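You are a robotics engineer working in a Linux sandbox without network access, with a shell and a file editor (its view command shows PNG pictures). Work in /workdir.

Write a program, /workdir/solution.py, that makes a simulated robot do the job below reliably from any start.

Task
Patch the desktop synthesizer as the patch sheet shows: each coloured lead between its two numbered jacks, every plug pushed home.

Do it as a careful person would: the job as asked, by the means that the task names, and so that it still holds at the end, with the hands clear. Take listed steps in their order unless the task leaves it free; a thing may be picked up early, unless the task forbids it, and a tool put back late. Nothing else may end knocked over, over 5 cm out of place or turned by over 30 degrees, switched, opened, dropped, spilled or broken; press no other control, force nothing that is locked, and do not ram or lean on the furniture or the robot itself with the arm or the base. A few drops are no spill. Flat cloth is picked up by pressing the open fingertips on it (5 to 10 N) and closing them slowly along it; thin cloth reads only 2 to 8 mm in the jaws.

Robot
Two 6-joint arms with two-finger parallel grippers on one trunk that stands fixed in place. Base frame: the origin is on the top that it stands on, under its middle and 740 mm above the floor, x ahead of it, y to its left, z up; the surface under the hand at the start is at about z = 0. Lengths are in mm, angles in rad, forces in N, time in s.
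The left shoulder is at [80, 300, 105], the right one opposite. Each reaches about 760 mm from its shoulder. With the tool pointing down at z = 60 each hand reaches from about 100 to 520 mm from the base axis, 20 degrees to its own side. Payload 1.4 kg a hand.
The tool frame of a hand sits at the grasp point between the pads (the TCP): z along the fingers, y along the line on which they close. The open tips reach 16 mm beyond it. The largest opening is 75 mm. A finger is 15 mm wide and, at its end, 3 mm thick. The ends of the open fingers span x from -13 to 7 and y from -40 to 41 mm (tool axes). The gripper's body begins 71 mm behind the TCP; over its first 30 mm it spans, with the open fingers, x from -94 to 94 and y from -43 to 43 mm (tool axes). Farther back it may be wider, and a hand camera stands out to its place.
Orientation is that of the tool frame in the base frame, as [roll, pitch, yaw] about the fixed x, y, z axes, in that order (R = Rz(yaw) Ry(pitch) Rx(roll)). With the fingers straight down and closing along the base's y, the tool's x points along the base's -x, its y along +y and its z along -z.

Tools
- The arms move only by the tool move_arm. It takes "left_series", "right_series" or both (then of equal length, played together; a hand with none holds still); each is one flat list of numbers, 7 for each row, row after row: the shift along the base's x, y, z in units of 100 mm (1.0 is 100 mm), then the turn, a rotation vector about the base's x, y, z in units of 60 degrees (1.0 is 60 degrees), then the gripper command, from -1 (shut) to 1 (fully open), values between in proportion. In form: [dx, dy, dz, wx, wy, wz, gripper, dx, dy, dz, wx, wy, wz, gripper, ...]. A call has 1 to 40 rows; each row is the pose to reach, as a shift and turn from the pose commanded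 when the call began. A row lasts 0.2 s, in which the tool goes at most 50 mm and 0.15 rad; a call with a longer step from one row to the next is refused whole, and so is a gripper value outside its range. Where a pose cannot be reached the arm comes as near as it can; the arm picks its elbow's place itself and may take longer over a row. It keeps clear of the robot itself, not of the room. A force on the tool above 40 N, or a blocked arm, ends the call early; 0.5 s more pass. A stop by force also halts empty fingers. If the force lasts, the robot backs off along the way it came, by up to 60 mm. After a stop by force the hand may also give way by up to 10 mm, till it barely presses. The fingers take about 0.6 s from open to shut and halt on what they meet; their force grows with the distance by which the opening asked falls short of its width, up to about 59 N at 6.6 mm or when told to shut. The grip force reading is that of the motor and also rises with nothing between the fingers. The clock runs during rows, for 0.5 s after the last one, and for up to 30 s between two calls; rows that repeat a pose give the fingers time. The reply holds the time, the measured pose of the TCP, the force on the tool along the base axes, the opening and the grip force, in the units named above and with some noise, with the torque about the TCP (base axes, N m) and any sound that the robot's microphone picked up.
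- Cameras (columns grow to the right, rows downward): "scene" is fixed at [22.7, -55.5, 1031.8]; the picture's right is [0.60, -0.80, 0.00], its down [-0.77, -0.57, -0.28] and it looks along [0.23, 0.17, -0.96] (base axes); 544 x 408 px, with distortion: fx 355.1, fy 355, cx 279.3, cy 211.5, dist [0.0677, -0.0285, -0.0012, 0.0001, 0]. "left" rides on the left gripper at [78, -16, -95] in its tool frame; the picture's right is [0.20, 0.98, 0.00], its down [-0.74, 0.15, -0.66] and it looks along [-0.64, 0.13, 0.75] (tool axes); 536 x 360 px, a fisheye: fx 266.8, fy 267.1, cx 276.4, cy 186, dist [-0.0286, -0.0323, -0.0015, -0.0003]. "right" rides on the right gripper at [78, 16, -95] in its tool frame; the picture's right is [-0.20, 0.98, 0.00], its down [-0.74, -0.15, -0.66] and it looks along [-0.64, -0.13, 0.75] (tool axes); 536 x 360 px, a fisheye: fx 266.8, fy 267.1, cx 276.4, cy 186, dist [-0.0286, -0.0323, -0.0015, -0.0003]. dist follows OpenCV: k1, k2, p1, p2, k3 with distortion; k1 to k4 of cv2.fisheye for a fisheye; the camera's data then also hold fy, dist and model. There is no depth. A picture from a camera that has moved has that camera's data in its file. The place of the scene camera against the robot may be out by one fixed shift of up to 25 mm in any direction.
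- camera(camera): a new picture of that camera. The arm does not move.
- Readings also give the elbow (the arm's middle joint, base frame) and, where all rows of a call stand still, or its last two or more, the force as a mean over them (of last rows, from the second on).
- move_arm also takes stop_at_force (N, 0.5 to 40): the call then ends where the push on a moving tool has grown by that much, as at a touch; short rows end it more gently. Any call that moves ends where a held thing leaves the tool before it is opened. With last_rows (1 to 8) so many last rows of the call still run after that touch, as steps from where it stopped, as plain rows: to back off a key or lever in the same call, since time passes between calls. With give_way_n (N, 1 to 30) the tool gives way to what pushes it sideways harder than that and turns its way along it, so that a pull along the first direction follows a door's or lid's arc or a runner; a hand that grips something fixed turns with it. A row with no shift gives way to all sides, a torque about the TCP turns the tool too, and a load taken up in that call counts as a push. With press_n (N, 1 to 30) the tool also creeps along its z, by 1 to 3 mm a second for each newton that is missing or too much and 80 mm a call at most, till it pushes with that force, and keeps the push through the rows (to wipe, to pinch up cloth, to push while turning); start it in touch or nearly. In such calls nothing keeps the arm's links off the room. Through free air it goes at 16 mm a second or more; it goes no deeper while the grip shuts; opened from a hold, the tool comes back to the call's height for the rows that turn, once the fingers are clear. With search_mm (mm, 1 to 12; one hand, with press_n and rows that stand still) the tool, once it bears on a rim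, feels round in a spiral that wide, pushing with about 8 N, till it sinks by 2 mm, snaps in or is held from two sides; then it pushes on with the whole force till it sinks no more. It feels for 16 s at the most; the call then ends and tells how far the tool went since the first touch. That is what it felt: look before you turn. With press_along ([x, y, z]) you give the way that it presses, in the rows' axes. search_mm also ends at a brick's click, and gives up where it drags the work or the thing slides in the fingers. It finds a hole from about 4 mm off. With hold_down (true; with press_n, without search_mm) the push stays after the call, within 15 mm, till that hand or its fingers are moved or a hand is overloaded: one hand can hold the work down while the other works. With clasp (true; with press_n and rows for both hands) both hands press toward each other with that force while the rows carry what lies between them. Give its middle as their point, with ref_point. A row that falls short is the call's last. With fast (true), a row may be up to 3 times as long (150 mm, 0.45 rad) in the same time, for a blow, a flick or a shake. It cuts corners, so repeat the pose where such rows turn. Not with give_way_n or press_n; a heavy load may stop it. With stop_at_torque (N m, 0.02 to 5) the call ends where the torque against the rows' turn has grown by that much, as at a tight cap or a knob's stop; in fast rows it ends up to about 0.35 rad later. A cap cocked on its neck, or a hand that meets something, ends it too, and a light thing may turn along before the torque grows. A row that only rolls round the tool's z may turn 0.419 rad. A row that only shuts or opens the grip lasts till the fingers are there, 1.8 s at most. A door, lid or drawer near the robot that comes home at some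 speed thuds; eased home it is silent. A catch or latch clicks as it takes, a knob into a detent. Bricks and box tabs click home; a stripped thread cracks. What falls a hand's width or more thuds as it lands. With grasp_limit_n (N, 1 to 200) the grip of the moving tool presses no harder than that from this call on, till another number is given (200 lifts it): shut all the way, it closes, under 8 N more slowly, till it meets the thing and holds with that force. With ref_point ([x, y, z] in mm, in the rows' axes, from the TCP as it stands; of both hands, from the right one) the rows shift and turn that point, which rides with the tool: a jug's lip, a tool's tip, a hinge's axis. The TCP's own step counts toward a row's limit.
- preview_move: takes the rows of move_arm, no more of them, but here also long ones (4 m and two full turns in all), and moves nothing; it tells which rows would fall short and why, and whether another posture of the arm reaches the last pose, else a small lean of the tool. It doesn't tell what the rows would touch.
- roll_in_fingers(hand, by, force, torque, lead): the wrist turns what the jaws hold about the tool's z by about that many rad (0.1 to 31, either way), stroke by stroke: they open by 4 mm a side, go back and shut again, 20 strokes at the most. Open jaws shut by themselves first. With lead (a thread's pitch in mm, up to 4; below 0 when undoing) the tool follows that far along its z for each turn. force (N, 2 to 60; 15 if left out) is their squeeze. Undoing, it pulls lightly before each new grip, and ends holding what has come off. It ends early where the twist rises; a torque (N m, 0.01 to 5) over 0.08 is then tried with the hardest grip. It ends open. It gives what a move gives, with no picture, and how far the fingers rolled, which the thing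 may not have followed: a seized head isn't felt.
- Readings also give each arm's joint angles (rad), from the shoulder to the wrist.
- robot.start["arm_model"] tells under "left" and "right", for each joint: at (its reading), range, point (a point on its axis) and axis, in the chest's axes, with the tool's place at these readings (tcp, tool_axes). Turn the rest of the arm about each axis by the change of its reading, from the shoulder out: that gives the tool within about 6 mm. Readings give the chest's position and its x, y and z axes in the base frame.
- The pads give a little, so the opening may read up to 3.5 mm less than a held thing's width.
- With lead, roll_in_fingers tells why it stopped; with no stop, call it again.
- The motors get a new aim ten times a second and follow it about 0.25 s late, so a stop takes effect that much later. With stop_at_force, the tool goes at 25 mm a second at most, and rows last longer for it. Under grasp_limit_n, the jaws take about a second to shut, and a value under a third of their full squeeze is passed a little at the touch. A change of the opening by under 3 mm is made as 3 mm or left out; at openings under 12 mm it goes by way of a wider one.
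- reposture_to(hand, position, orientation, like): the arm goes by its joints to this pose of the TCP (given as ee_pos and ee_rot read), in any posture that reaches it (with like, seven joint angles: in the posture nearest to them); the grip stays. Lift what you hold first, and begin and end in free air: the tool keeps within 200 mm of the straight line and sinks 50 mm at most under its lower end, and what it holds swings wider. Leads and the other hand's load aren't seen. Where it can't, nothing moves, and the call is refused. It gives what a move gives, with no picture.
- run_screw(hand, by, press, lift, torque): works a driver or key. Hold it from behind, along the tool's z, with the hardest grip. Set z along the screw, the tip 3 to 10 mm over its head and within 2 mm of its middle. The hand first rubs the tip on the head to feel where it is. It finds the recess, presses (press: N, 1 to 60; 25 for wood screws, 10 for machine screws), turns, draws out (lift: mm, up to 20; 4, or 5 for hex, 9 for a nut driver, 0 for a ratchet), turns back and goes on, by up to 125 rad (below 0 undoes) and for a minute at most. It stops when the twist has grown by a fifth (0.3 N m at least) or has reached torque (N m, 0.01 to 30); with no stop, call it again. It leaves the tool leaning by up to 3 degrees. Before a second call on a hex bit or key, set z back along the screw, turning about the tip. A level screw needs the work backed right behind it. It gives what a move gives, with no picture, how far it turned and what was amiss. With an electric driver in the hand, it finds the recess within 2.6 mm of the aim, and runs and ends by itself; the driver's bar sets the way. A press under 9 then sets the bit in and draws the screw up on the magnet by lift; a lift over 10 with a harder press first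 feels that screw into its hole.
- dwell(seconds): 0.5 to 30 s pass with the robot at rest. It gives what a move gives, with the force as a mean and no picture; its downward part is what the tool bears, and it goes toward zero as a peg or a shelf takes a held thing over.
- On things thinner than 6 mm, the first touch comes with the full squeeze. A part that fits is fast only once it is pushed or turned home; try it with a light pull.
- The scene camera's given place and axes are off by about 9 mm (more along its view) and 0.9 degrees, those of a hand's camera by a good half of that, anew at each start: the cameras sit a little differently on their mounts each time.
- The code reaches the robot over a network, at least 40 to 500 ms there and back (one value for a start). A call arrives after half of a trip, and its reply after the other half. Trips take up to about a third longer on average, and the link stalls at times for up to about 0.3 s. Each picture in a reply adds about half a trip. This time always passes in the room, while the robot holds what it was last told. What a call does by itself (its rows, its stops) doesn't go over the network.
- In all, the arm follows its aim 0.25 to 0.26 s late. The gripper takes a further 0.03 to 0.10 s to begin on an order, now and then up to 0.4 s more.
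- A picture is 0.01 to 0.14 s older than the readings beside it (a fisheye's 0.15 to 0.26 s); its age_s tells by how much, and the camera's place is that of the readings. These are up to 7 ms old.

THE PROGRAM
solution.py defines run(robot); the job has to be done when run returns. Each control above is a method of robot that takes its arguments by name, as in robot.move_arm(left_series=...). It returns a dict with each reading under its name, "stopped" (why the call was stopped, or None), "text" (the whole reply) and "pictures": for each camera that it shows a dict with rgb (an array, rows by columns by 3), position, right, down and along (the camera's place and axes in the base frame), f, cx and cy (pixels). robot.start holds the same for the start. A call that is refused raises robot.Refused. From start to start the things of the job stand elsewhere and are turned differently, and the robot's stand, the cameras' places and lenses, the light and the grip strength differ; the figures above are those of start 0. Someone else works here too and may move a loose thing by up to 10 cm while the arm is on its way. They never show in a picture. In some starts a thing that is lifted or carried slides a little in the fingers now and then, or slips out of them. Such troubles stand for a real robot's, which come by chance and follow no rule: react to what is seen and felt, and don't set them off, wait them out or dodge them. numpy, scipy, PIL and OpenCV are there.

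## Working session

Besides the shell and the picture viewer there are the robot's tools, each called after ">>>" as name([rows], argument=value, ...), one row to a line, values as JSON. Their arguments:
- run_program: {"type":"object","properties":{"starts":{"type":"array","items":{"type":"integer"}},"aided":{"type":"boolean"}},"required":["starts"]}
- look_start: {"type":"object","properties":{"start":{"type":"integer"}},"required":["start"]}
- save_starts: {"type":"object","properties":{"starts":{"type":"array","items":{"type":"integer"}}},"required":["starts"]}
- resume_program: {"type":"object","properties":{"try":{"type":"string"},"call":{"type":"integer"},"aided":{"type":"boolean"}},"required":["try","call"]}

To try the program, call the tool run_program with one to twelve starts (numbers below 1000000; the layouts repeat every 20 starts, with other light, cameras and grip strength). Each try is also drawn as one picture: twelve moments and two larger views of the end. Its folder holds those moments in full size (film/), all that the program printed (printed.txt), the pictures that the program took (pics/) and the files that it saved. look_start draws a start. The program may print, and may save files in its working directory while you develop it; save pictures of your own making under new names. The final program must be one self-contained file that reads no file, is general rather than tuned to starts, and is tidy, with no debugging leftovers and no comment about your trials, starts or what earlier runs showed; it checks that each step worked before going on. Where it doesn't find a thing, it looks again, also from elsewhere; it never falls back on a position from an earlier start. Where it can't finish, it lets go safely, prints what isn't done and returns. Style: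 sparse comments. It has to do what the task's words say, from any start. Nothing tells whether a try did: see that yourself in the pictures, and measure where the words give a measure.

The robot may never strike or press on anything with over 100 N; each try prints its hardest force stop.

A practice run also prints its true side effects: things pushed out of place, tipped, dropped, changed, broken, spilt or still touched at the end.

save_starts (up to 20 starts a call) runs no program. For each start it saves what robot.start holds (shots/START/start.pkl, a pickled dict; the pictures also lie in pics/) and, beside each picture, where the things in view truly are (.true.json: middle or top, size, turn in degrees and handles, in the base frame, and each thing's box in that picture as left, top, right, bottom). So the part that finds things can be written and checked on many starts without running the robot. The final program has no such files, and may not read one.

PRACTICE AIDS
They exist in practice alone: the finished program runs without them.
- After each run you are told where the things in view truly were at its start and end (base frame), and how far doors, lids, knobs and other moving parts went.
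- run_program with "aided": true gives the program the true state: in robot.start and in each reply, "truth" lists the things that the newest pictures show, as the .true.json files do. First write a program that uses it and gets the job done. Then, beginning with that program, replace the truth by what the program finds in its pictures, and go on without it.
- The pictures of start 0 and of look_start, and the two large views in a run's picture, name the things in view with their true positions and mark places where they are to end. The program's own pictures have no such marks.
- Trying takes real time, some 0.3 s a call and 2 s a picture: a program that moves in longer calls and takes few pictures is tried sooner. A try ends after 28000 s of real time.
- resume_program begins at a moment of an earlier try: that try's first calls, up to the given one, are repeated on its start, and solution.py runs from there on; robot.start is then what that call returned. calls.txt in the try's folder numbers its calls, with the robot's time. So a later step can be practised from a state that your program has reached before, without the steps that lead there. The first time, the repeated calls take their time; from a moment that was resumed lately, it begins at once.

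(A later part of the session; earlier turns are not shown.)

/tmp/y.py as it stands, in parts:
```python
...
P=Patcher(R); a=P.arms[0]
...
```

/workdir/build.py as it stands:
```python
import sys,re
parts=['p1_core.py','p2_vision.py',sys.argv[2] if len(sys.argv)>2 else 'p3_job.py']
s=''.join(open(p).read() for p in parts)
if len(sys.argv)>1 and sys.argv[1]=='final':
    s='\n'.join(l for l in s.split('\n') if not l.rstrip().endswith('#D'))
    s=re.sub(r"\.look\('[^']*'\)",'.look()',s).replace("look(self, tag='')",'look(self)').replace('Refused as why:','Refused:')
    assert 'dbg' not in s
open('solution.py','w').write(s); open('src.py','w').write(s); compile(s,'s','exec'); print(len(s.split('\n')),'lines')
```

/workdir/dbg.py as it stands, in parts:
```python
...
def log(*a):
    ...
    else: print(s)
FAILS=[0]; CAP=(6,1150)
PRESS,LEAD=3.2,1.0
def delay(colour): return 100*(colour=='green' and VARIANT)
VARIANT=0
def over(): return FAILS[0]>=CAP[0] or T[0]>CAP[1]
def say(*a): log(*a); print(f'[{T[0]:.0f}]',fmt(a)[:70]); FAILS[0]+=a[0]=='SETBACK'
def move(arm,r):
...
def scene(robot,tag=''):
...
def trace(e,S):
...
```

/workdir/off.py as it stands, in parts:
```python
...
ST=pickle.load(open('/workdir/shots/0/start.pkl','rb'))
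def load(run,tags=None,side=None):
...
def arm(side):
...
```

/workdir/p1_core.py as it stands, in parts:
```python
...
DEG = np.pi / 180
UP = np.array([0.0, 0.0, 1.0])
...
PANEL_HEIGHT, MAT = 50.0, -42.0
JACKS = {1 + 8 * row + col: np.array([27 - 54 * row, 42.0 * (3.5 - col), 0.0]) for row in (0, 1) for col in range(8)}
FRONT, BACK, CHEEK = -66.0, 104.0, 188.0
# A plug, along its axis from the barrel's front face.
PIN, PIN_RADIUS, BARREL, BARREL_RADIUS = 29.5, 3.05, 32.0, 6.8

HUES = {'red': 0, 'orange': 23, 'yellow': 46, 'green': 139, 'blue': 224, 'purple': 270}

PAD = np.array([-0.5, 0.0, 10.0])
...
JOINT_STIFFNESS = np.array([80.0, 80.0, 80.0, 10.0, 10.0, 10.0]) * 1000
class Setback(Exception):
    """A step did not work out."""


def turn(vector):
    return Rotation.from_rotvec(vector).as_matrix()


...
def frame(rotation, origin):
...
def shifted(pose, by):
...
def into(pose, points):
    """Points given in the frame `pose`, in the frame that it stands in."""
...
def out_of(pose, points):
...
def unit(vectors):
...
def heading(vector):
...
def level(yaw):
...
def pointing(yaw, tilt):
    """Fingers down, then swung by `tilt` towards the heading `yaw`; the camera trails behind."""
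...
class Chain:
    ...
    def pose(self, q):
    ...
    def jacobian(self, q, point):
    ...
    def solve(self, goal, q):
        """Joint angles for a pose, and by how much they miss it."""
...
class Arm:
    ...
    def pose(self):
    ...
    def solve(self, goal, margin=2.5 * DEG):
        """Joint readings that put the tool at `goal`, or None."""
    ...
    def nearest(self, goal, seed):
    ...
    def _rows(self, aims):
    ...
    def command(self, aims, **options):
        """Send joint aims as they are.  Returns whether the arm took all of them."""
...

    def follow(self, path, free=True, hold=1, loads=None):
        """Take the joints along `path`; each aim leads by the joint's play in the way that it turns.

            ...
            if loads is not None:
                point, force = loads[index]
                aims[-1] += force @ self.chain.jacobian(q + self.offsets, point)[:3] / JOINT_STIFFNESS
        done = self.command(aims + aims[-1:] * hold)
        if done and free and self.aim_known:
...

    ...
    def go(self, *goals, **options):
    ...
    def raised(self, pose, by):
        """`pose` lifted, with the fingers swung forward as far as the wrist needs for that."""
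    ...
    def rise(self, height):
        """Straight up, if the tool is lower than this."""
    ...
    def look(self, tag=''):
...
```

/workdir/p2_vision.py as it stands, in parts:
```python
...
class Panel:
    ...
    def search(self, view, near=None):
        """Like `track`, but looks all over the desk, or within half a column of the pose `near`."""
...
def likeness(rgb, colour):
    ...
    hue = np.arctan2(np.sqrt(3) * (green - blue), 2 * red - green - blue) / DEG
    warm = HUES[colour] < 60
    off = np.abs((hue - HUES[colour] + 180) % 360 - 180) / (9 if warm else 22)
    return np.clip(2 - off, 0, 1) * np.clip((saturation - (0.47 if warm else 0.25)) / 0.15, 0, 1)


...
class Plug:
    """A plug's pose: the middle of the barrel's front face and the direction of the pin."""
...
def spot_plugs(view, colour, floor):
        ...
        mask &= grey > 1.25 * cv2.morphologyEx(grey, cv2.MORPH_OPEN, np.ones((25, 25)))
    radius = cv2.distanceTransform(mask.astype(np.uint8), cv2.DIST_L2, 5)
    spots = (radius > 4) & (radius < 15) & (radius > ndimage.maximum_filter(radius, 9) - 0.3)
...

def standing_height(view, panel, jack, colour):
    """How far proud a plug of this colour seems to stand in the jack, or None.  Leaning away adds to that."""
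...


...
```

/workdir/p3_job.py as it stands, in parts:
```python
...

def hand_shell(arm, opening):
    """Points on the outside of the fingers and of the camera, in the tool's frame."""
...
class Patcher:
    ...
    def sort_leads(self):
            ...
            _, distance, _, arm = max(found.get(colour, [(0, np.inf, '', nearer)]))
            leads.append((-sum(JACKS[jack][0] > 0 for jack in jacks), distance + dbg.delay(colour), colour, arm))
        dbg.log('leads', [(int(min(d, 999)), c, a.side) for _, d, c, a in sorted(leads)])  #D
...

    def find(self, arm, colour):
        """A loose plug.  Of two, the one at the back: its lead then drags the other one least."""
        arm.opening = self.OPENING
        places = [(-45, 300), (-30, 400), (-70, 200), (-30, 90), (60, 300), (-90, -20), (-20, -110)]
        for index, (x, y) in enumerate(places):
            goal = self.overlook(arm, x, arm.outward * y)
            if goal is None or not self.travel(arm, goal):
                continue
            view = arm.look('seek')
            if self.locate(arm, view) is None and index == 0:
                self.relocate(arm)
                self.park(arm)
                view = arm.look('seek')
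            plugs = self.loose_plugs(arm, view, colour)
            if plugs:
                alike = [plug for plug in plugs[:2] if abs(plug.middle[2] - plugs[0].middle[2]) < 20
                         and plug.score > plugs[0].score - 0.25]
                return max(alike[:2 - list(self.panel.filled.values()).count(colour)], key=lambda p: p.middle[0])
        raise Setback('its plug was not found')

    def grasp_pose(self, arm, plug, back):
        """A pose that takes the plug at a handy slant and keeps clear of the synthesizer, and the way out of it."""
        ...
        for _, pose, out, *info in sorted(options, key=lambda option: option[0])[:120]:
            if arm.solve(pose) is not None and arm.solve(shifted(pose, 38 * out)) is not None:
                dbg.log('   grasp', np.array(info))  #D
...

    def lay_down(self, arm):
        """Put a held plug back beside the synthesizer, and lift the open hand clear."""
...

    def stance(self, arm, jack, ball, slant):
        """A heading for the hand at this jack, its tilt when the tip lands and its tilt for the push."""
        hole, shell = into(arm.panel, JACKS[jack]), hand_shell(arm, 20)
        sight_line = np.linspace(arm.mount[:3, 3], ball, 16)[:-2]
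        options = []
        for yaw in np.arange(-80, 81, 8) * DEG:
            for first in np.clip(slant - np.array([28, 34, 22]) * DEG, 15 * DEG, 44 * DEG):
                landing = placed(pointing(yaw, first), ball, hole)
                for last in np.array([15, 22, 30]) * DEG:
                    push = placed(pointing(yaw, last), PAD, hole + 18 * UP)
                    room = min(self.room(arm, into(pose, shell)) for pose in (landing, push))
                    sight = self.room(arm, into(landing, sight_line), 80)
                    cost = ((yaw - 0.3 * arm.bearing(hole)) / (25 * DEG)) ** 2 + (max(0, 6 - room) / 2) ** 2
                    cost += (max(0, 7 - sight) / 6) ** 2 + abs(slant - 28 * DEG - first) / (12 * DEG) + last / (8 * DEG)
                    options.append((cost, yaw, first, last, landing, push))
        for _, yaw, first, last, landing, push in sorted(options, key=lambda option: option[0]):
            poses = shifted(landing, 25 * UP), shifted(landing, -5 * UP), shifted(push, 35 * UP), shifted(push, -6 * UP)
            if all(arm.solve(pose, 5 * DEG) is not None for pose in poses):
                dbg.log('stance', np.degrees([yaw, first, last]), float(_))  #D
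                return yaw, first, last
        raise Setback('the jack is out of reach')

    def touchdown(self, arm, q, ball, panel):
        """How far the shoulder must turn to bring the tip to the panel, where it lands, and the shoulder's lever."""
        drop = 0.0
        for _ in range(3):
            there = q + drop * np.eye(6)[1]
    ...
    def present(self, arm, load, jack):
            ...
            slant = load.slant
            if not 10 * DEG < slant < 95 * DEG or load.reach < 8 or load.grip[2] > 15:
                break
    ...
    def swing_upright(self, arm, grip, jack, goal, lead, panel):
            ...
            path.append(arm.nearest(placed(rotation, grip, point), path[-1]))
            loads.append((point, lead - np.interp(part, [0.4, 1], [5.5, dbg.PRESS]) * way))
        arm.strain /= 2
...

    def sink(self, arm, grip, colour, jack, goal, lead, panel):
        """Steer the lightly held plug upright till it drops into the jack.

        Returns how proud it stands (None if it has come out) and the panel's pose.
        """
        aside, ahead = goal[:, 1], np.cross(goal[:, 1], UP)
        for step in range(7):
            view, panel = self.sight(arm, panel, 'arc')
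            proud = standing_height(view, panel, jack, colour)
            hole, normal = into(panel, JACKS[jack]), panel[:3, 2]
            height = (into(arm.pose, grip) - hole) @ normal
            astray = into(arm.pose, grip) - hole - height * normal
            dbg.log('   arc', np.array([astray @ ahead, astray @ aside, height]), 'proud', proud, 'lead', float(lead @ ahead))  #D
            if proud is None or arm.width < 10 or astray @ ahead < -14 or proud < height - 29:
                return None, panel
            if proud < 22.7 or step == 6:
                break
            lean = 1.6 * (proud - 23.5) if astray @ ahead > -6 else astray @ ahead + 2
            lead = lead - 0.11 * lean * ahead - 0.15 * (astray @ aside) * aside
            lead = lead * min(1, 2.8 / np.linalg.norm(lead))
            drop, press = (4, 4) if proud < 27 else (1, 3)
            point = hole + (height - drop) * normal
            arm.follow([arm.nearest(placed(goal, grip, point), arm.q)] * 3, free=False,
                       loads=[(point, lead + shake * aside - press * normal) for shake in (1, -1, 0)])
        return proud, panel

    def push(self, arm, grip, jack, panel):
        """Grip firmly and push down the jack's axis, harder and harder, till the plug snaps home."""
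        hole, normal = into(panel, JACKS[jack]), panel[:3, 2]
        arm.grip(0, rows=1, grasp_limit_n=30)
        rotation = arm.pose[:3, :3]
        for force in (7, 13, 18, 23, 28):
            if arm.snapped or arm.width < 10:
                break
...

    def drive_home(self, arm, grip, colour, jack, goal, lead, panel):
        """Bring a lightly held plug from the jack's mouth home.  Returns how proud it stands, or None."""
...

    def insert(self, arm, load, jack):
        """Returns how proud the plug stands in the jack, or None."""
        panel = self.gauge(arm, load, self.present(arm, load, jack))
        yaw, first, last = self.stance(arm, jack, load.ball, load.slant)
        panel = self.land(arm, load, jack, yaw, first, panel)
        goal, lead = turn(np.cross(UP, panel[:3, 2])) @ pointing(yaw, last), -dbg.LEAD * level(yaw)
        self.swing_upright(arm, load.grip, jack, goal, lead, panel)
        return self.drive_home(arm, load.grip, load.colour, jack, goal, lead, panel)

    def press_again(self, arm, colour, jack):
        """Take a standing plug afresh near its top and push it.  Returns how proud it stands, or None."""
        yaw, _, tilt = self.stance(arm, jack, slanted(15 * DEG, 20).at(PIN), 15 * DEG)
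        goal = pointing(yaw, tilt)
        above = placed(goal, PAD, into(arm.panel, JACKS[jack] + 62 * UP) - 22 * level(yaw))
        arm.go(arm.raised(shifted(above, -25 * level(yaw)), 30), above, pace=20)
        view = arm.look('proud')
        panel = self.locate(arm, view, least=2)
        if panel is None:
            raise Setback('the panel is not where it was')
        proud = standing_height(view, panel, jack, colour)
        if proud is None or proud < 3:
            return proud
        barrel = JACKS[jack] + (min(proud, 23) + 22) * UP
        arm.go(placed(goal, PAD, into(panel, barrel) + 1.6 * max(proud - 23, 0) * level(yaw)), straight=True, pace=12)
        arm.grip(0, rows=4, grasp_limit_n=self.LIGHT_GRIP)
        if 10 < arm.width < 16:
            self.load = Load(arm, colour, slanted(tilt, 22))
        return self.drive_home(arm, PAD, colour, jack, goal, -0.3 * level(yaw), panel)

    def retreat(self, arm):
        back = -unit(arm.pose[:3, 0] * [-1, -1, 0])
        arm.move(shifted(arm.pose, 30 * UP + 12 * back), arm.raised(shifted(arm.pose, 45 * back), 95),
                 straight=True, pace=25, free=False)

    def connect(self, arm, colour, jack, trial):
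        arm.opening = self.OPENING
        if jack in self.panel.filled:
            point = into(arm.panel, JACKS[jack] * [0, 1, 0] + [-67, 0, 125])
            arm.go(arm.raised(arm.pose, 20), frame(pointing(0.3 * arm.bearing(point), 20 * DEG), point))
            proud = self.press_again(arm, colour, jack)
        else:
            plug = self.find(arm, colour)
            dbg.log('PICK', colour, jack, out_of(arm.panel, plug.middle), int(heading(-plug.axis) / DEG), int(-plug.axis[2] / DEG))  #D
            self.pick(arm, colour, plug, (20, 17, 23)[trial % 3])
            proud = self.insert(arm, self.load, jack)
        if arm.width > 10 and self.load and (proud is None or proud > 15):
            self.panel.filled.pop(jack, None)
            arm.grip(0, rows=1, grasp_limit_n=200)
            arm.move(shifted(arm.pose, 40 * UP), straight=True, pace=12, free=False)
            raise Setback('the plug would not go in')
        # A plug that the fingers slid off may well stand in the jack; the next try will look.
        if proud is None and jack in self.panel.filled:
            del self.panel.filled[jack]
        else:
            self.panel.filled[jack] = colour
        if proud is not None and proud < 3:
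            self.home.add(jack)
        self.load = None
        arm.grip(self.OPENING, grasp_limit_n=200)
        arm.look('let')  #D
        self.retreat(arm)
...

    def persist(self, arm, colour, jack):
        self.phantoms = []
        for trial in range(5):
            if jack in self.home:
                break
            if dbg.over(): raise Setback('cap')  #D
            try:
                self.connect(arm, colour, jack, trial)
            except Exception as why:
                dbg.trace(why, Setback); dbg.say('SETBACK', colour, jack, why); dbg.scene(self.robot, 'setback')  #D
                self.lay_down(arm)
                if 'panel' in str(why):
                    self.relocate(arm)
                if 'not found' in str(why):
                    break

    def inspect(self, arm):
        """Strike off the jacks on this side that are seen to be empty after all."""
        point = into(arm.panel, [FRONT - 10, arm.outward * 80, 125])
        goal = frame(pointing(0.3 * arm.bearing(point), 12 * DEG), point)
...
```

```bash
cd /workdir && seg(){ awk "/pic $2 /{f=1} /pic $3 /{f=0} f" runs/019_start$1/log.txt | grep -v -E 'track|standing' | sed 's/stops so far.*N *stopped/ST/; s/stops so far.*//' | cut -c1-${4:-210}; echo; }; seg 22 79 81 150; seg 22 23 25 150; seg 29 21 28 130 | grep -v ' mv '; grep -h -E 'push (18|23|28)' runs/019_start2[3567]/log.txt | awk 'NR%6==0' | cut -c1-90 | head -12
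```

```text
[391.4]    pic 79 r arc
[391.4]    arc [-5.4  0.3 39.8] proud 23.00 lead -2.80
[393.6]    mv r [302.8 159.7  86.7] lag [ 0.2  1.3  2.1  2.2 -2.   0.1] F [1.  3.9 6.1] w 13.70 
[393.6]    pic 80 r arc
[393.6]    arc [-5.8  0.3 38.2] proud 22.50 lead -2.71
[395.8]    mv r [303.1 159.5  86.8] lag [ 0.2  1.3  2.1  2.2 -2.1  0.1] F [0.  0.9 6.5] w 12.90 
[397.0]    mv r [305.  158.8  85.9] lag [-0.5  3.6  2.2  0.6 -1.8 -0.5] F [-1.2  2.5 13.6] w 12.90 
[397.0]    push 7 [-3.2 -2.1 37.4] [-1.2  2.5 13.6]
[398.4]    mv r [304.9 158.6  84.8] lag [-0.5  5.   5.   1.3 -2.6  0.3] F [-1.6  1.5 16.7] w 12.90 
[398.4]    push 13 [-3.3 -2.4 36.3] [-1.6  1.5 16.7]
[399.6]    mv r [304.6 157.9  83.4] lag [-0.5  6.   5.1  3.4 -3.6  0.3] F [-1.7  1.1 18.8] w 12.90 
[399.6]    push 18 [-3.6 -3.1 34.9] [-1.7  1.1 18.8]
[400.9]    mv r [303.1 156.2  78.9] lag [-0.6  9.   5.7  4.7 -4.6  0.3] F [-0.9 -0.7 25.6] w 12.90 
[400.9]    push 23 [-5.1 -4.8 30.4] [-0.9 -0.7 25.6]
[402.4]    mv r [304.4 158.3  85.3] lag [-0.7 12.   6.8  6.8 -6.4  0.3] F [-1.4 -2.4  0.6] w 12.90 ST in row 3 (right hand): the arm was blocked; the 
[403.5]    mv r [304.4 158.8  85.9] lag [ 0.  -0.4  0.4 -0.1 -0.1 -0.2] F [-1.9 -4.2 -0.2] w 12.90 
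[404.5]    mv r [304.2 158.5  86.3] lag [ 0.  -0.3  0.3 -0.1 -0.1 -0.2] F [2.7 5.9 5.5] w 13.30 

[116.5]    pic 23 l arc
[116.5]    arc [-1.   0.6 40.4] proud 24.00 lead -1.00
[118.7]    mv l [304.9 246.3  97.3] lag [-0.2  0.2  1.3  0.8 -0.7 -0.5] F [ 1.1 -1.7  5.1] w 13.30
[118.7]    pic 24 l arc
[118.7]    arc [-2.4  0.6 36.3] proud 19.50 lead -1.09
[120.7]    mv l [304.9 246.3  97.3] lag [-0.2  0.2  1.3  0.8 -0.7 -0.6] F [ 2.8 -0.6  4.8] w 12.90
[122.0]    mv l [304.9 246.6  96.8] lag [-0.1  2.5  2.7 -1.6 -0.2 -0.2] F [-0.1 -0.3 14.4] w 12.90
[122.0]    push 7 [-1.6  1.1 35.9] [-0.1 -0.3 14.4]
[123.4]    mv l [304.8 246.4  95.9] lag [-0.2  3.3  4.  -1.  -0.7 -0.2] F [ 1.2  0.9 20.7] w 12.90
[123.4]    push 13 [-1.7  0.9 34.9] [ 1.2  0.9 20.7]
[124.6]    mv l [303.4 247.   92.5] lag [-0.2  3.7  4.7 -0.5 -0.9 -0.1] F [ 1.1  0.2 24.8] w 12.90
[124.6]    push 18 [-3.2  1.6 31.5] [ 1.1  0.2 24.8]
[125.9]    mv l [303.1 247.1  92.1] lag [-0.1  4.9  6.1 -0.5 -0.8 -0. ] F [ 1.1  0.4 32. ] w 12.90
[125.9]    push 23 [-3.5  1.6 31.2] [ 1.1  0.4 32. ]
[127.2]    mv l [308.9 247.1  73.9] lag [ 0.   4.4  4.1  5.  -1.2  0.2] F [-0.9  0.2 -5.3] w 12.90 heard: snap ST in row 3 (left hand): the force on t
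[128.2]    mv l [309.5 247.2  74.3] lag [-0.  -0.  -0.  -0.3  0.1 -0.1] F [-1.7 -0.1 -6.8] w 12.90 
[129.7]    mv l [306.3 248.4  76.6] lag [ 0.1 -0.   0.5 -1.8  0.1 -0.1] F [-1.8  0.9 -1.6] w 25.90 

[116.1]    pic 21 l gauge
[116.1]    gauge [  4.7 127.2   0.5] 13
[116.1]    touched slant 68.67 reach 19.81
[116.1] stance [-8.  40.7 15. ] 1.88
[119.5]    pic 22 l hover
[119.5]    held slant 68.35 side 0.55 reach 20.15 grip [-1.1  0.3 11.5] trust 0.88
[123.0]    miss [0.  0.3] 2 [-0.1  0.2]
[124.9]    touch [ 2.1  1.5 -2.3] [-3.6  2.5  2.4]
[128.3]    pic 23 l land
[128.3] landed red 1 [ 2.9  1.2 -1.3] across [0.3 1.1 0.4] 1.95
[131.3]    pic 24 l hover
[131.3]    held slant 68.58 side -0.69 reach 20.59 grip [-0.7  0.  10.6] trust 1.00
[140.5]    miss [ 0.2 -0.8] 6 [-0.4 -0.1]
[142.4]    touch [-0.1 -0.5  0.2] [-3.2  0.8  4.2]
[145.7]    pic 25 l land
[145.7] landed red 1 [ 1.5 -2.2  0.2] across [ 0.6 -2.2  0.8] 3.03
[148.6]    pic 26 l hover
[148.6]    held slant 68.46 side 0.13 reach 20.78 grip [-0.6  0.2 10.2] trust 1.00
[150.7]    miss [-0.3 -0.1] 1 [0.  0.2]
[152.6]    touch [-0.5  1.5 -0.7] [-4.4  1.7  2.9]
[156.0]    pic 27 l land
[156.0] landed red 1 [-0.9  0.2 -0.9] across [-0.7  0.3 -1. ] 0.29

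[376.3]    push 23 [ 2.3 -1.7 35.3] [ 0.9  1.2 26.4]
[421.3]    push 23 [-1.  -1.7 32.8] [ 0.4  0.1 27.1]
[751.3]    push 23 [ 1.   1.5 28.3] [-0.4  3.  24.3]
[796.4]    push 23 [-3.7  3.4 22.4] [ 0.3 -0.3 27.9]
[369.6]    push 23 [ 0.2 -1.8 33.7] [-2.3 -4.5 22.8]
[416.0]    push 23 [-2.  -1.9 33.9] [-2.5 -3.4 24. ]
[607.4]    push 23 [-6.4 -2.6  9.1] [-0.1 -0.1 26.5]
[934.4]    push 18 [-1.7  1.1 13.9] [ 0.1 -1.8 19. ]
[348.6]    push 23 [-4.1  4.5 10.3] [-2.5 -0.4 23.3]
[436.2]    push 28 [ 3.5  0.7 33. ] [ 0.8 -1.  30.7]
[250.7]    push 18 [-0.9 -0.4  7.1] [ 1.9  1.1 18.4]
[844.7]    push 18 [-2.7  1.9 29.2] [-3.3  2.4 19.9]
```

```bash
cd /workdir && python - <<'EOF'
import re
s=open('p2_vision.py').read()
s=s.replace('''    off = np.abs((hue - HUES[colour] + 180) % 360 - 180) / (9 if warm else 22)
    return np.clip(2 - off, 0, 1) *''','''    middle, width = HUES[colour]
    off = (np.abs((hue - middle + 180) % 360 - 180) - width) / (9 if warm else 22)
    return np.clip(1 - off, 0, 1) *''').replace("warm = HUES[colour] < 60","warm = colour in ('red', 'orange', 'yellow')")
s=s.replace('''    radius = cv2.distanceTransform(mask.astype(np.uint8), cv2.DIST_L2, 5)''','''    radius = cv2.distanceTransform(cv2.morphologyEx(np.uint8(mask), cv2.MORPH_CLOSE, np.ones((4, 4))), cv2.DIST_L2, 5)''').replace("np.ones((4, 4))), cv2.DIST","np.ones((5, 5))), cv2.DIST")
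s=s.replace('''def standing_height(''','''def common_axis(sightings):
    """The direction that best fits a plug as seen from several eyes; each sees little of a lean towards itself."""
    total = np.zeros((3, 3))
    for eye, plug in sightings:
        across = unit(np.cross(plug.middle - eye, plug.axis))
        along = np.cross(across, plug.axis)
        total += np.outer(across, across) + np.outer(along, along) / 100
    axis = np.linalg.eigh(total)[1][:, 0]
    return axis * np.sign(axis @ plug.axis)


def standing_height(''')
open('p2_vision.py','w').write(s)
s=open('p1_core.py').read()
s=s.replace("HUES = {'red': 0, 'orange': 23, 'yellow': 46, 'green': 139, 'blue': 224, 'purple': 270}","HUES = {'red': (-4, 13), 'orange': (23, 9), 'yellow': (55, 18), 'green': (139, 22), 'blue': (224, 22), 'purple': (270, 22)}")
open('p1_core.py','w').write(s)
EOF
python build.py dev; python /tmp/y.py 2>&1 | grep -v WARN | head -9; cat > /tmp/ca.py <<'EOF'
import sys; sys.path.insert(0,'/workdir')
from off import *
from multiprocessing import Pool
def one(st):
    run=f'019_start{st}'; V={v.n:v for v in load(run,['seek','near'])}; out=[]
    for l in open(f'/workdir/runs/{run}/log.txt'):
        if m:=re.search(r'pic (\d+) . (\S+)',l): pic=int(m[1])
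        if m:=re.search(r'PICK (\S+) (\d+) \[(.*?)\] (\S+) (\S+)',l): P=m; sp=pic
        if m:=re.search(r'near \[(.*?)\] (\S+) (\S+)',l):
            a,b=V[sp],V[pic]; c=np.array(m[1].split(),float); T=[x for x in b.d['truth'] if x[0]==P[1] and np.linalg.norm(np.array(x[1])-c)<25]
            if not T or T[0][1][2]>40: continue
            ax=-level(float(m[2])*DEG)*np.cos(float(m[3])*DEG)-UP*np.sin(float(m[3])*DEG); g=Plug(c+16*ax,ax)
            S=[(v.eye,fit_plug([v],g,np.cross(UP,ax),np.array([4,4,5,5,5]),P[1],floor=8.)) for v in (a,b)]
            n=[unit(np.cross(p.middle-e,p.axis)) for e,p in S]
            out.append((P[1]+P[2],np.degrees(np.arccos(abs(n[0]@n[1]))),90-T[0][2],float(m[3]),-np.degrees(np.arcsin(common_axis(S)[2]))))
    return out
R=sum(Pool(4).map(one,range(21,33)),[])
for lo,hi in((0,10),(10,17),(17,25),(25,90)):
    X=np.array([r[1:] for r in R if lo<=r[1]<hi]); print(lo,hi,len(X),'near err %.1f %.1f'%((X[:,2]-X[:,1]).mean(),(X[:,2]-X[:,1]).std()),'joint %.1f %.1f max %.1f'%((X[:,3]-X[:,1]).mean(),(X[:,3]-X[:,1]).std(),abs(X[:,3]-X[:,1]).max()),set(r[0] for r in R if lo<=r[1]<hi))
EOF
nproc; time python /tmp/ca.py
```

```text
1438 lines
189 [('yellow', [316.0, 284.0, 15.0], 88, 31.0), ('yellow', [339.0, 85.0, 56.0], 1, 73.0)] [1.2 1.  0.8]
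   [301.1 274.5  15.7] -59.27022432453446 0.9185524162109883
   [341.6  56.   20.3] -58.40355631487015 0.739508207086915
   [386.4  12.9  40. ] -47.61711336327169 0.5184076106897251
  hue [48.6 51.9 56.2]
190 [('yellow', [316.0, 284.0, 15.0], 88, 31.0), ('yellow', [339.0, 85.0, 56.0], 1, 73.0)] [1.2 1.  0.8]
   [301.9 274.6  19.3] -60.75234974529894 0.8502082765283686
   [449.   97.9  18. ] 123.79983421785546 0.35985711473737503
   [421.  118.4  15.9] -30.467156691603023 0.23660157869523601
2
0 10 26 near err 0.4 3.5 joint -0.8 4.0 max 10.1 {'green10', 'purple3', 'orange14', 'orange7', 'green5', 'blue12'}
10 17 28 near err -0.2 5.1 joint -0.2 3.5 max 6.7 {'green10', 'orange14', 'red1', 'orange7', 'green5', 'blue12'}
17 25 20 near err -1.9 6.3 joint -2.8 4.4 max 16.0 {'purple3', 'orange14', 'yellow9', 'red1', 'green5'}
25 90 22 near err -2.7 7.4 joint -0.7 6.1 max 23.7 {'red2', 'purple3', 'blue13', 'red1', 'green5', 'blue12'}
real	0m10.244s
user	0m17.982s
sys	0m0.876s
```

```bash
cd /workdir && cat >> /tmp/ca.py <<'EOF'
for k in sorted(set(r[0] for r in R)): print(k,' '.join('%d:%d|%d,%d'%(r[1],r[2],r[3],round(r[4])) for r in R if r[0]==k and r[1]>12))
EOF
python /tmp/ca.py | tail -n +5
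```

```text
blue12 12:0|2,1 16:8|11,9 45:1|-3,1
blue13 27:37|17,36
green10 15:0|4,2
green5 13:8|4,3 21:19|13,3 16:8|8,1 18:9|7,0 38:-2|4,-4 28:0|-1,2 26:5|3,7 14:8|7,10 23:8|6,1
orange14 20:13|-6,8 23:15|12,11 13:13|2,17 12:18|19,12 14:8|4,10 18:15|13,15 21:13|-5,9 13:14|13,14 13:12|22,16 15:12|17,12 14:8|6,8
orange7 13:0|-3,-4 12:0|0,-4
purple3 17:12|4,3 43:38|12,14 33:0|8,-2 30:0|3,-1
red1 21:0|3,3 17:0|2,-1 22:0|1,0 17:0|4,0 17:0|3,-1 21:0|1,0 13:0|2,-5 21:0|0,-1 20:0|2,1 27:-4|-5,-7 36:0|-2,-3 20:0|2,0 23:0|3,-3 20:0|0,-1
red2 31:11|9,15 28:11|10,6 33:10|10,17 28:8|7,5 29:12|12,17 31:11|11,14 28:5|-6,1 29:11|12,16 25:6|3,4 29:10|10,12 31:10|7,6 29:11|11,16
yellow9 21:0|1,0
```

```bash
cd /workdir && python - <<'EOF'
import re
def sub(s,a,b):
    assert s.count(a)==1,(s.count(a),a); return s.replace(a,b)
def block(s,name,new):
    m=re.search(rf'    def {name}\(.*?(?=\n    def |\n    # [A-Z]|\n\n\n)',s,re.S); assert m,name
    return s[:m.start()]+new.strip('\n')+'\n'+s[m.end():]
s=open('p1_core.py').read()
s=sub(s,'''                point, force = loads[index]
                aims[-1] += force @ self.chain.jacobian(q + self.offsets, point)[:3] / JOINT_STIFFNESS
''','''                aims[-1] += self.windup(q, *loads[index])
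''')
s=sub(s,'''    def follow(self''','''    def windup(self, q, point, force):
        """How far the aims of the soft joints must lie beyond `q` to exert `force` at `point`."""
        return force @ self.chain.jacobian(q + self.offsets, point)[:3] / JOINT_STIFFNESS

    def reaches(self, *goals, push=0.0, margin=2.5 * DEG):
        """Whether the tool can take these poses clear of the robot, and push down in the last one."""
        aims = [self.solve(goal, margin) for goal in goals]
        if any(aim is None for aim in aims):
            return False
        aims.append(aims[-1] + self.windup(aims[-1], goals[-1][:3, 3], -push * UP))
        text = self.robot.preview_move(**self._rows(aims))['text']
        if 'short' in text: dbg.log('   preview', text)  #D
        return "robot's body" not in text

    def follow(self''')
s=sub(s,"PIN, PIN_RADIUS, BARREL, BARREL_RADIUS = 29.5, 3.05, 32.0, 6.8\n","PIN, PIN_RADIUS, BARREL, BARREL_RADIUS = 29.5, 3.05, 32.0, 6.8\nSUNK = 22.7  # a plug that stands less proud than this has its pin in the jack's bore\n")
s=sub(s,'''    """A step did not work out."""
''','''    """A step did not work out."""


class Missing(Setback):
    """What was looked for is nowhere to be seen."""
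''')
open('p1_core.py','w').write(s)

s=open('p3_job.py').read()
s=block(s,'find','''
    def find(self, arm, colour):
        """A loose plug and the eye that saw it.  Of two, the one nearer the synthesizer: the cord then curls least."""
        arm.opening = self.OPENING
        places = [(-45, 300), (-30, 400), (-70, 200), (-30, 90), (60, 300), (-90, -20), (-20, -110)]
        for index, (x, y) in enumerate(places):
            goal = self.overlook(arm, x, arm.outward * y)
            if goal is None or not self.travel(arm, goal):
                continue
            view = arm.look('seek')
            if self.locate(arm, view) is None and index == 0:
                self.relocate(arm)
                self.park(arm)
                view = arm.look('seek')
            plugs = self.loose_plugs(arm, view, colour)[:2 - list(self.panel.filled.values()).count(colour)]
            if plugs:
                alike = [plug for plug in plugs
                         if abs(plug.middle[2] - plugs[0].middle[2]) < 20 and plug.score > plugs[0].score - 0.25]
                return view.eye, min(alike, key=lambda plug: abs(out_of(arm.panel, plug.middle)[1]))
        raise Missing('its plug was not found')
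''')
s=sub(s,"if arm.solve(pose) is not None and arm.solve(shifted(pose, 38 * out)) is not None:","if arm.reaches(shifted(pose, 38 * out), pose):")
s=block(s,'pick','''
    def refind(self, arm, colour, plug, floor):
        """A closer look at a plug that was seen before.  Returns the view and the plug."""
        view = arm.look('near')
        seen = fit_plug([view], plug, np.cross(UP, plug.axis), np.array([4, 4, 5, 5, 5]), colour, floor=floor)
        if seen.score < 0.75:
            others = self.loose_plugs(arm, view, colour)
            others = [other for other in others if np.linalg.norm(other.middle - plug.middle) < 45]
            seen = max([seen] + others, key=lambda other: other.score)
        return view, seen

    def approach(self, arm, colour, eye, plug, back):
        """Come close above a plug, with a look from aside on the way to see how it dips.  Returns its pose."""
        place = out_of(arm.panel, plug.middle)
        floor = PANEL_HEIGHT if over_panel(place) and place[2] > 0 else self.ground(arm, plug.middle)
        grasp, out = self.grasp_pose(arm, plug, back)
        near, sightings = shifted(grasp, 38 * out), [(eye, plug)]
        aside = unit(np.cross(UP, plug.axis))
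        aside *= np.sign(aside @ arm.panel[:3, 1] * place[1] * (CHEEK + 130 - abs(place[1])))
        beside = arm.raised(shifted(near, 75 * aside), 22)
        if abs(unit(eye - plug.middle) @ aside) < 0.4 and arm.solve(beside) is not None and arm.move(beside):
            view, seen = self.refind(arm, colour, plug, floor)
            if seen.score > 0.75:
                sightings, plug = [(view.eye, seen)], seen
        arm.go(near)
        view, seen = self.refind(arm, colour, plug, floor)
        if seen.score < 0.55:
            self.phantoms.append(plug.middle)
            raise Setback('its plug is not where it seemed')
        axis = common_axis([pair for pair in sightings if pair[1].axis @ seen.axis > 0.8] + [(view.eye, seen)])
        dbg.log('   near', seen.middle, int(heading(-axis) / DEG), int(-axis[2] / DEG), float(seen.score), int(-seen.axis[2] / DEG))  #D
        axis = unit(axis * [1, 1, axis[2] < -0.11])
        self.locate(arm, view)
        return Plug(rested(view.eye, seen.middle[None], axis[None], floor)[0] + BARREL / 2 * axis, axis)

    def pick(self, arm, colour, back):
        """Take a plug `back` from its barrel's face."""
        eye, plug = self.find(arm, colour)
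        dbg.log('PICK', colour, dbg.JACK, out_of(arm.panel, plug.middle), int(heading(-plug.axis) / DEG), int(-plug.axis[2] / DEG))  #D
        plug = self.spots[colour] = self.approach(arm, colour, eye, plug, back)
        flat = plug.axis[2] == 0
        grasp, out = self.grasp_pose(arm, plug, back)
        arm.go(shifted(grasp, 18 * out), straight=True, pace=15)
        arm.move(shifted(grasp, (-9 if flat else -5) * out), straight=True, pace=8, free=False)
        arm.grip(0, rows=4, grasp_limit_n=200)
        dbg.log('   shut', arm.pose[:3, 3] - grasp[:3, 3], arm.width)  #D
        if not 10 < arm.width < 15.5:
            raise Setback('the grasp missed')
        held = plug.moved(np.linalg.inv(arm.pose))
        grip = PAD - UP * (0 if flat else np.clip(PAD[2] - held.at(-back)[2], 0, 8))
        slant = np.arctan2(held.axis[0], held.axis[2])
        self.load = Load(arm, colour, slanted(slant, (held.front - grip) @ held.axis, grip))
        arm.go(arm.raised(shifted(arm.pose, 15 * out), 25), straight=True, pace=25, free=False)
        if self.load.see(arm.look('held')) < 0.4:
            raise Setback('the fingers hold something else')
''')
s=block(s,'lay_down','''
    def resting_pose(self, arm, load):
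        """The hand with its plug lying beside the synthesizer, the cord running straight out behind; or None."""
        anchors = [jack for jack in self.patch[load.colour] if jack in self.panel.filled]
        x, y, _ = out_of(arm.panel, self.spots[load.colour].middle)
        x, y, yaw = np.clip(x, -60, 25), arm.outward * max(arm.outward * y, CHEEK + 75), 0.0
        if anchors:
            y = arm.outward * max(arm.outward * JACKS[anchors[0]][1] + 190, CHEEK + 75)
            x, yaw = -55, heading(JACKS[anchors[0]] + [110, 0, 0] - [-55, y, 0])
        tilt = np.clip(load.slant - 85 * DEG, -28 * DEG, 15 * DEG)
        for share in (1, 0.6, 0):
            rotation = pointing(heading(arm.panel[:3, 0]) + share * yaw, tilt)
            lowest = min((rotation @ load.ball)[2] - PIN_RADIUS, (rotation @ load.grip)[2] - BARREL_RADIUS)
            rest = frame(rotation, into(arm.panel, [x, y, MAT - lowest]))
            if arm.solve(rest) is not None and arm.solve(shifted(rest, 30 * UP)) is not None:
                return rest
        return None

    def let_go(self, arm):
        """Put a held plug back beside the synthesizer, and lift the open hand clear."""
        load, self.load = self.load, None
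        try:
            rest = self.resting_pose(arm, load) if load is not None and 10 < arm.width < 16 else None
            if rest is not None:
                arm.rise(160)
                arm.go(arm.raised(rest, 120), shifted(rest, 30 * UP), pace=25)
                arm.move(rest, straight=True, pace=10, free=False)
        finally:
            arm.grip(self.OPENING, grasp_limit_n=200)
            arm.rise(150)
''')
s=block(s,'stance','''
    def stance(self, arm, jack, ball, slant):
        """A heading for the hand at this jack, its tilt when the tip lands and its tilt when the plug stands upright.

        The hand heads a little outward and stays well tilted, so that the cord need not wrap round a finger.
        """
        hole, shell = into(arm.panel, JACKS[jack]), hand_shell(arm, 20)
        sight_line = np.linspace(arm.mount[:3, 3], ball, 16)[:-2]
        options = []
        for yaw in np.arange(-80, 81, 8) * DEG:
            for last in np.minimum(np.array([15, 22, dbg.last()]), max(slant / DEG - 8, 8)) * DEG:
                push = placed(pointing(yaw, last), PAD, hole + 18 * UP)
                for first in np.clip(slant - np.array([28, 34, 22]) * DEG, last, 44 * DEG):
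                    landing = placed(pointing(yaw, first), ball, hole)
                    room = min(self.room(arm, into(pose, shell)) for pose in (landing, push))
                    sight = self.room(arm, into(landing, sight_line), 80)
                    cost = ((yaw - arm.outward * 16 * DEG) / (25 * DEG)) ** 2 + (max(0, 6 - room) / 2) ** 2
                    cost += (max(0, 7 - sight) / 6) ** 2 + abs(slant - 28 * DEG - first) / (12 * DEG) - last / (8 * DEG)
                    options.append((cost, yaw, first, last, landing, push))
        for _, yaw, first, last, landing, push in sorted(options, key=lambda option: option[0]):
            poses = shifted(landing, 25 * UP), shifted(landing, -5 * UP), shifted(push, 35 * UP), shifted(push, -6 * UP)
            if arm.reaches(*poses, push=22, margin=5 * DEG):
                dbg.log('stance', np.degrees([yaw, first, last]), float(_))  #D
                return yaw, first, last
        raise Setback('the jack is out of reach')
''')
s=sub(s,"load.reach < 8 or load.grip[2] > 15:","load.reach < 8 or load.grip[2] > 15 or abs(load.grip[0]) > 8:")
s=s.replace("[5.5, dbg.PRESS]","[5.5, 3.2]").replace("-dbg.LEAD * level(yaw)","-level(yaw)").replace("distance + dbg.delay(colour)","distance")
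s=block(s,'sink','''
    def sink(self, arm, grip, colour, jack, goal, lead, panel):
        """Steer the lightly held plug upright till it drops into the jack.

        Returns how proud it stands (None if it has come out) and the panel's pose.
        """
        aside, ahead, stalls = goal[:, 1], np.cross(goal[:, 1], UP), 0
        for step in range(7):
            view, panel = self.sight(arm, panel, 'arc')
            proud = standing_height(view, panel, jack, colour)
            hole, normal = into(panel, JACKS[jack]), panel[:3, 2]
            height = (into(arm.pose, grip) - hole) @ normal
            astray = into(arm.pose, grip) - hole - height * normal
            dbg.log('   arc', np.array([astray @ ahead, astray @ aside, height]), 'proud', proud, 'lead', float(lead @ ahead))  #D
            if proud is None or arm.width < 10 or abs(astray @ ahead - 2) > 22 or proud < height - 31:
                return None, panel
            stalls += proud < 26
            if proud < SUNK or step == 6 or stalls > 3:
                break
            eye = out_of(panel, view.eye) - JACKS[jack]
            lean = min(1.5 * (proud - 23.5) * np.hypot(*eye[:2]) / (eye[2] - proud), 20)
            # Tilting the hand along eases the turn that the plug has to make in the fingers.
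            goal = turn(-np.clip(0.7 * lean * DEG, 0, max(44 * DEG - np.arccos(-goal[2, 2]), 0)) * aside) @ goal
            if astray @ ahead < -6:
                lean = astray @ ahead + 2
            lead = lead - 0.09 * lean * ahead - 0.15 * (astray @ aside) * aside
            lead = lead * min(1, 2.6 / np.linalg.norm(lead))
            drop, press = (4, 4) if proud < 26 else (1, 3)
            point = hole + (height - drop) * normal
            arm.follow([arm.nearest(placed(goal, grip, point), arm.q)] * 3, free=False,
                       loads=[(point, lead + shake * aside - press * normal) for shake in (1, -1, 0)])
        return proud, panel
''')
s=block(s,'push','''
    def push(self, arm, grip, jack, panel, forces):
        """Grip firmly and push down the jack's axis, harder and harder, till the plug snaps home."""
        hole, normal = into(panel, JACKS[jack]), panel[:3, 2]
        excess = np.arccos(-arm.pose[2, 2]) - dbg.pushtilt() * DEG
        if excess > 3 * DEG and len(forces) > 3:
            pad, start = into(arm.pose, grip), arm.pose[:3, :3]
            path = [arm.nearest(placed(turn(part * excess * start[:, 1]) @ start, grip, pad), arm.q) for part in (0.4, 0.8, 1)]
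            arm.follow(path, free=False, hold=0, loads=[(pad, -2 * normal)] * 3)
        arm.grip(0, rows=1, grasp_limit_n=30)
        rotation = arm.pose[:3, :3]
        for force in forces:
            if arm.snapped or arm.width < 10 or arm.force[2] > 31:
                break
            pad = out_of(panel, into(arm.pose, grip)) - JACKS[jack]
            astray = pad * [1, 1, 0] * max(0, 1 - 5 / np.hypot(*pad[:2]))
            point = into(panel, JACKS[jack] + astray + max(pad[2] - 7, 8) * UP)
            wiggle = [3 * UP, 0 * UP, 0 * UP] if force < 20 else [2.5 * level(way * DEG) for way in (0, 90, 180, 270)] + [0 * UP]
            if not arm.follow([arm.nearest(placed(rotation, grip, point), arm.q)] * len(wiggle), free=False, hold=0,
                              loads=[(point, extra - force * normal) for extra in wiggle]):
                break
            dbg.log('   push', force, into(arm.pose, grip) - hole, arm.force)  #D
        arm.command([arm.q + arm.sag] * 2)
''')
s=block(s,'drive_home','''
    def drive_home(self, arm, grip, colour, jack, lead, panel):
        """Bring a lightly held plug from the jack's mouth home.  Returns how proud it stands, or None."""
        arm.snapped = False
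        for _ in range(3):
            proud, panel = self.sink(arm, grip, colour, jack, lead, panel)
            if proud is None or proud > 27:
                return proud
            # A hard push would wedge a pin that is not yet in line with the bore.
            self.push(arm, grip, jack, panel, (7, 13, 18, 23, 28) if proud < SUNK else (7, 13, 17))
            if arm.snapped:
                return 0
            arm.grip(0, rows=1, grasp_limit_n=self.LIGHT_GRIP)
        return max(proud, 3)
''')
s=sub(s,"def sink(self, arm, grip, colour, jack, goal, lead, panel):","def sink(self, arm, grip, colour, jack, lead, panel):")
s=sub(s,"        aside, ahead, stalls = goal[:, 1], np.cross(goal[:, 1], UP), 0\n","""        yaw, tilt, stalls = heading(arm.pose[:3, 1]) - 90 * DEG, np.arccos(-arm.pose[2, 2]), 0
        ahead, aside = level(yaw), level(yaw + 90 * DEG)
""")
s=sub(s,"            goal = turn(-np.clip(0.7 * lean * DEG, 0, max(44 * DEG - np.arccos(-goal[2, 2]), 0)) * aside) @ goal\n","""            tilt = min(tilt + 0.7 * max(lean, 0) * DEG, 44 * DEG)
""")
s=sub(s,"arm.follow([arm.nearest(placed(goal, grip, point), arm.q)] * 3, free=False,","arm.follow([arm.nearest(placed(upright(panel, yaw, tilt), grip, point), arm.q)] * 3, free=False,")
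s=sub(s,"def hand_shell(",'''def upright(panel, yaw, tilt):
    """Like `pointing`, but reckoned from the panel's normal as the camera sees it."""
    return turn(np.cross(UP, panel[:3, 2])) @ pointing(yaw, tilt)


def hand_shell(''')
s=block(s,'insert','''
    def insert(self, arm, load, jack):
        """Returns how proud the plug stands in the jack, or None."""
        panel = self.gauge(arm, load, self.present(arm, load, jack))
        yaw, first, last = self.stance(arm, jack, load.ball, load.slant)
        panel = self.land(arm, load, jack, yaw, first, panel)
        self.swing_upright(arm, load.grip, jack, upright(panel, yaw, last), -level(yaw), panel)
        return self.drive_home(arm, load.grip, load.colour, jack, -level(yaw), panel)
''')
s=block(s,'press_again','''
    def press_again(self, arm, colour, jack):
        """Take a standing plug afresh near its top and push it.  Returns how proud it stands, or None."""
        yaw, _, tilt = self.stance(arm, jack, slanted(31 * DEG, 20).at(PIN), 31 * DEG)
        goal = pointing(yaw, tilt)
        above = placed(goal, PAD, into(arm.panel, JACKS[jack] + 62 * UP) - 22 * level(yaw))
        arm.opening = self.OPENING
        arm.rise(170)
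        arm.go(arm.raised(shifted(above, -45 * level(yaw)), 65), above, pace=25)
        view = arm.look('proud')
        panel = self.locate(arm, view, least=2)
        if panel is None:
            self.relocate(arm)
            raise Setback('the synthesizer has moved')
        proud = standing_height(view, panel, jack, colour)
        if proud is None or proud < 3:
            return proud
        barrel = JACKS[jack] + (min(proud, 23) + 22) * UP
        arm.go(placed(goal, PAD, into(panel, barrel) + 1.8 * max(proud - 23, 0) * level(yaw)), straight=True, pace=12)
        arm.grip(0, rows=4, grasp_limit_n=self.LIGHT_GRIP)
        if 10 < arm.width < 16:
            self.load = Load(arm, colour, slanted(tilt, 22))
        return self.drive_home(arm, PAD, colour, jack, -0.3 * level(yaw), panel)

    def draw_out(self, arm):
        """Lift a plug that would not go in.  Returns whether it came along in the fingers."""
        arm.grip(0, rows=1, grasp_limit_n=200)
        start = arm.pose
        arm.move(shifted(start, 35 * UP), straight=True, pace=12, free=False)
        if arm.pose[2, 3] < start[2, 3] + 15 or arm.width < 10:
            arm.command([arm.q + arm.sag] * 2)
            return False
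        self.load = Load(arm, self.load.colour, slanted(np.arccos(-start[2, 2]) + 5 * DEG, self.load.reach - 2))
        return True
''')
s=block(s,'connect','''
    def connect(self, arm, colour, jack, trial):
        """One try at a jack, from wherever the last one left off."""
        if self.load is None and jack in self.panel.filled:
            proud = self.press_again(arm, colour, jack)
        else:
            if self.load is None:
                self.pick(arm, colour, (20, 17, 23)[trial % 3])
            proud = self.insert(arm, self.load, jack)
        if self.load and arm.width > 10 and (proud is None or proud > SUNK) and self.draw_out(arm):
            self.panel.filled.pop(jack, None)
            dbg.say('SETBACK', colour, jack, 'the plug was drawn out')  #D
            return
        # A plug that the fingers slid off may well stand in the jack; the next try will look.
        if proud is None and jack in self.panel.filled:
            del self.panel.filled[jack]
        else:
            self.panel.filled[jack] = colour
        if proud is not None and proud < 3:
            self.home.add(jack)
        self.load = None
        arm.grip(self.OPENING, grasp_limit_n=200)
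        arm.look('let')  #D
        self.retreat(arm)
        dbg.log('IN', colour, jack, jack in self.home)  #D
''')
s=block(s,'persist','''
    def persist(self, arm, colour, jack):
        self.phantoms = []
        dbg.JACK = jack  #D
        for trial in range(6):
            if dbg.over(): raise Setback('cap')  #D
            try:
                self.connect(arm, colour, jack, trial)
            except Missing:
                dbg.say('SETBACK', colour, jack, 'its plug was not found'); dbg.scene(self.robot, 'setback')  #D
                break
            except Exception as why:
                dbg.trace(why, Setback); dbg.say('SETBACK', colour, jack, why); dbg.scene(self.robot, 'setback')  #D
                self.let_go(arm)
            if jack in self.home:
                break
        if self.load is not None:
            self.let_go(arm)
''')
open('p3_job.py','w').write(s)
s=open('dbg.py').read()
s=s.replace("def delay(colour): return 100*(colour=='green' and VARIANT)","def last(): return (29,33)[VARIANT]\ndef pushtilt(): return (34,20)[VARIANT]\nJACK=0").replace("PRESS,LEAD=3.2,1.0\n","").replace("CAP=(6,1150)","CAP=(6,1100)")
open('dbg.py','w').write(s)
s=open('s3.py').read()
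s=s.replace("""cur=re.sub(r' y-?\\d+$','',cur)+' y%.0f'%nums(m[1])[0]""","""cur=re.sub(r' y-?\\d+/\\d+/\\d+','',cur)+' y%.0f/%.0f/%.0f'%tuple(nums(m[1]))""")
open('s3.py','w').write(s)
EOF
python build.py dev && python -m pyflakes solution.py 2>/dev/null | head; cat > /tmp/st.py <<'EOF'
import sys,time; sys.path.insert(0,'/workdir')
from off import *
class R:
    start=ST; camera=lambda camera: ST
    preview_move=staticmethod(lambda **k: dict(text=''))
P=Patcher(R); [a.look() for a in P.arms]
seq=[(0,1,'r'),(0,2,'r'),(1,7,'o'),(1,14,'o'),(0,10,'g'),(0,5,'g'),(1,15,'p'),(1,3,'p'),(1,8,'w'),(1,16,'w'),(0,12,'b'),(0,13,'b'),(0,9,'y'),(0,11,'y')]
for c in ((270,0),(320,100),(270,100),(270,-100),(320,-50)):
    P.panel.filled={}; out=''; t=time.time()
    for a in P.arms: a.panel=frame(np.eye(3),[*c,50])
    for k,j,col in seq:
        y,f,l=P.stance(P.arms[k],j,slanted(67*DEG,19).at(PIN-PIN_RADIUS),67*DEG); out+=f' {j}:{y/DEG:.0f}/{f/DEG:.0f}/{l/DEG:.0f}'; P.panel.filled[j]=col
    print(c,out,'%.1fs'%(time.time()-t))
EOF
python /tmp/st.py
```

```text
1521 lines
(270, 0)  1:16/39/29 2:16/39/29 7:-16/39/29 14:-16/39/29 10:16/39/29 5:16/39/29 15:-16/39/29 3:-16/39/29 8:-16/39/29 16:-16/39/29 12:16/39/29 13:16/39/29 9:16/39/29 11:16/39/29 2.1s
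(320, 100)  1:16/39/29 2:16/39/29 7:-16/39/29 14:-16/39/29 10:16/39/29 5:16/39/29 15:-16/39/29 3:24/39/29 8:-16/39/29 16:-16/39/29 12:16/39/29 13:16/39/29 9:16/39/29 11:16/39/29 3.5s
(270, 100)  1:16/39/29 2:16/39/29 7:-16/39/29 14:-16/39/29 10:16/39/29 5:16/39/29 15:-16/39/29 3:16/39/29 8:-16/39/29 16:-16/39/29 12:16/39/29 13:16/39/29 9:16/39/29 11:16/39/29 2.8s
(270, -100)  1:16/39/29 2:16/39/29 7:-16/39/29 14:-16/39/29 10:16/39/29 5:8/39/29 15:-16/39/29 3:-16/39/29 8:-16/39/29 16:-16/39/29 12:16/39/29 13:8/39/29 9:16/39/29 11:16/39/29 2.3s
(320, -50)  1:16/39/29 2:16/39/29 7:-16/39/29 14:-16/39/29 10:16/39/29 5:16/39/29 15:-16/39/29 3:-16/39/29 8:-16/39/29 16:-16/39/29 12:16/39/29 13:16/39/29 9:16/39/29 11:16/39/29 2.2s
```

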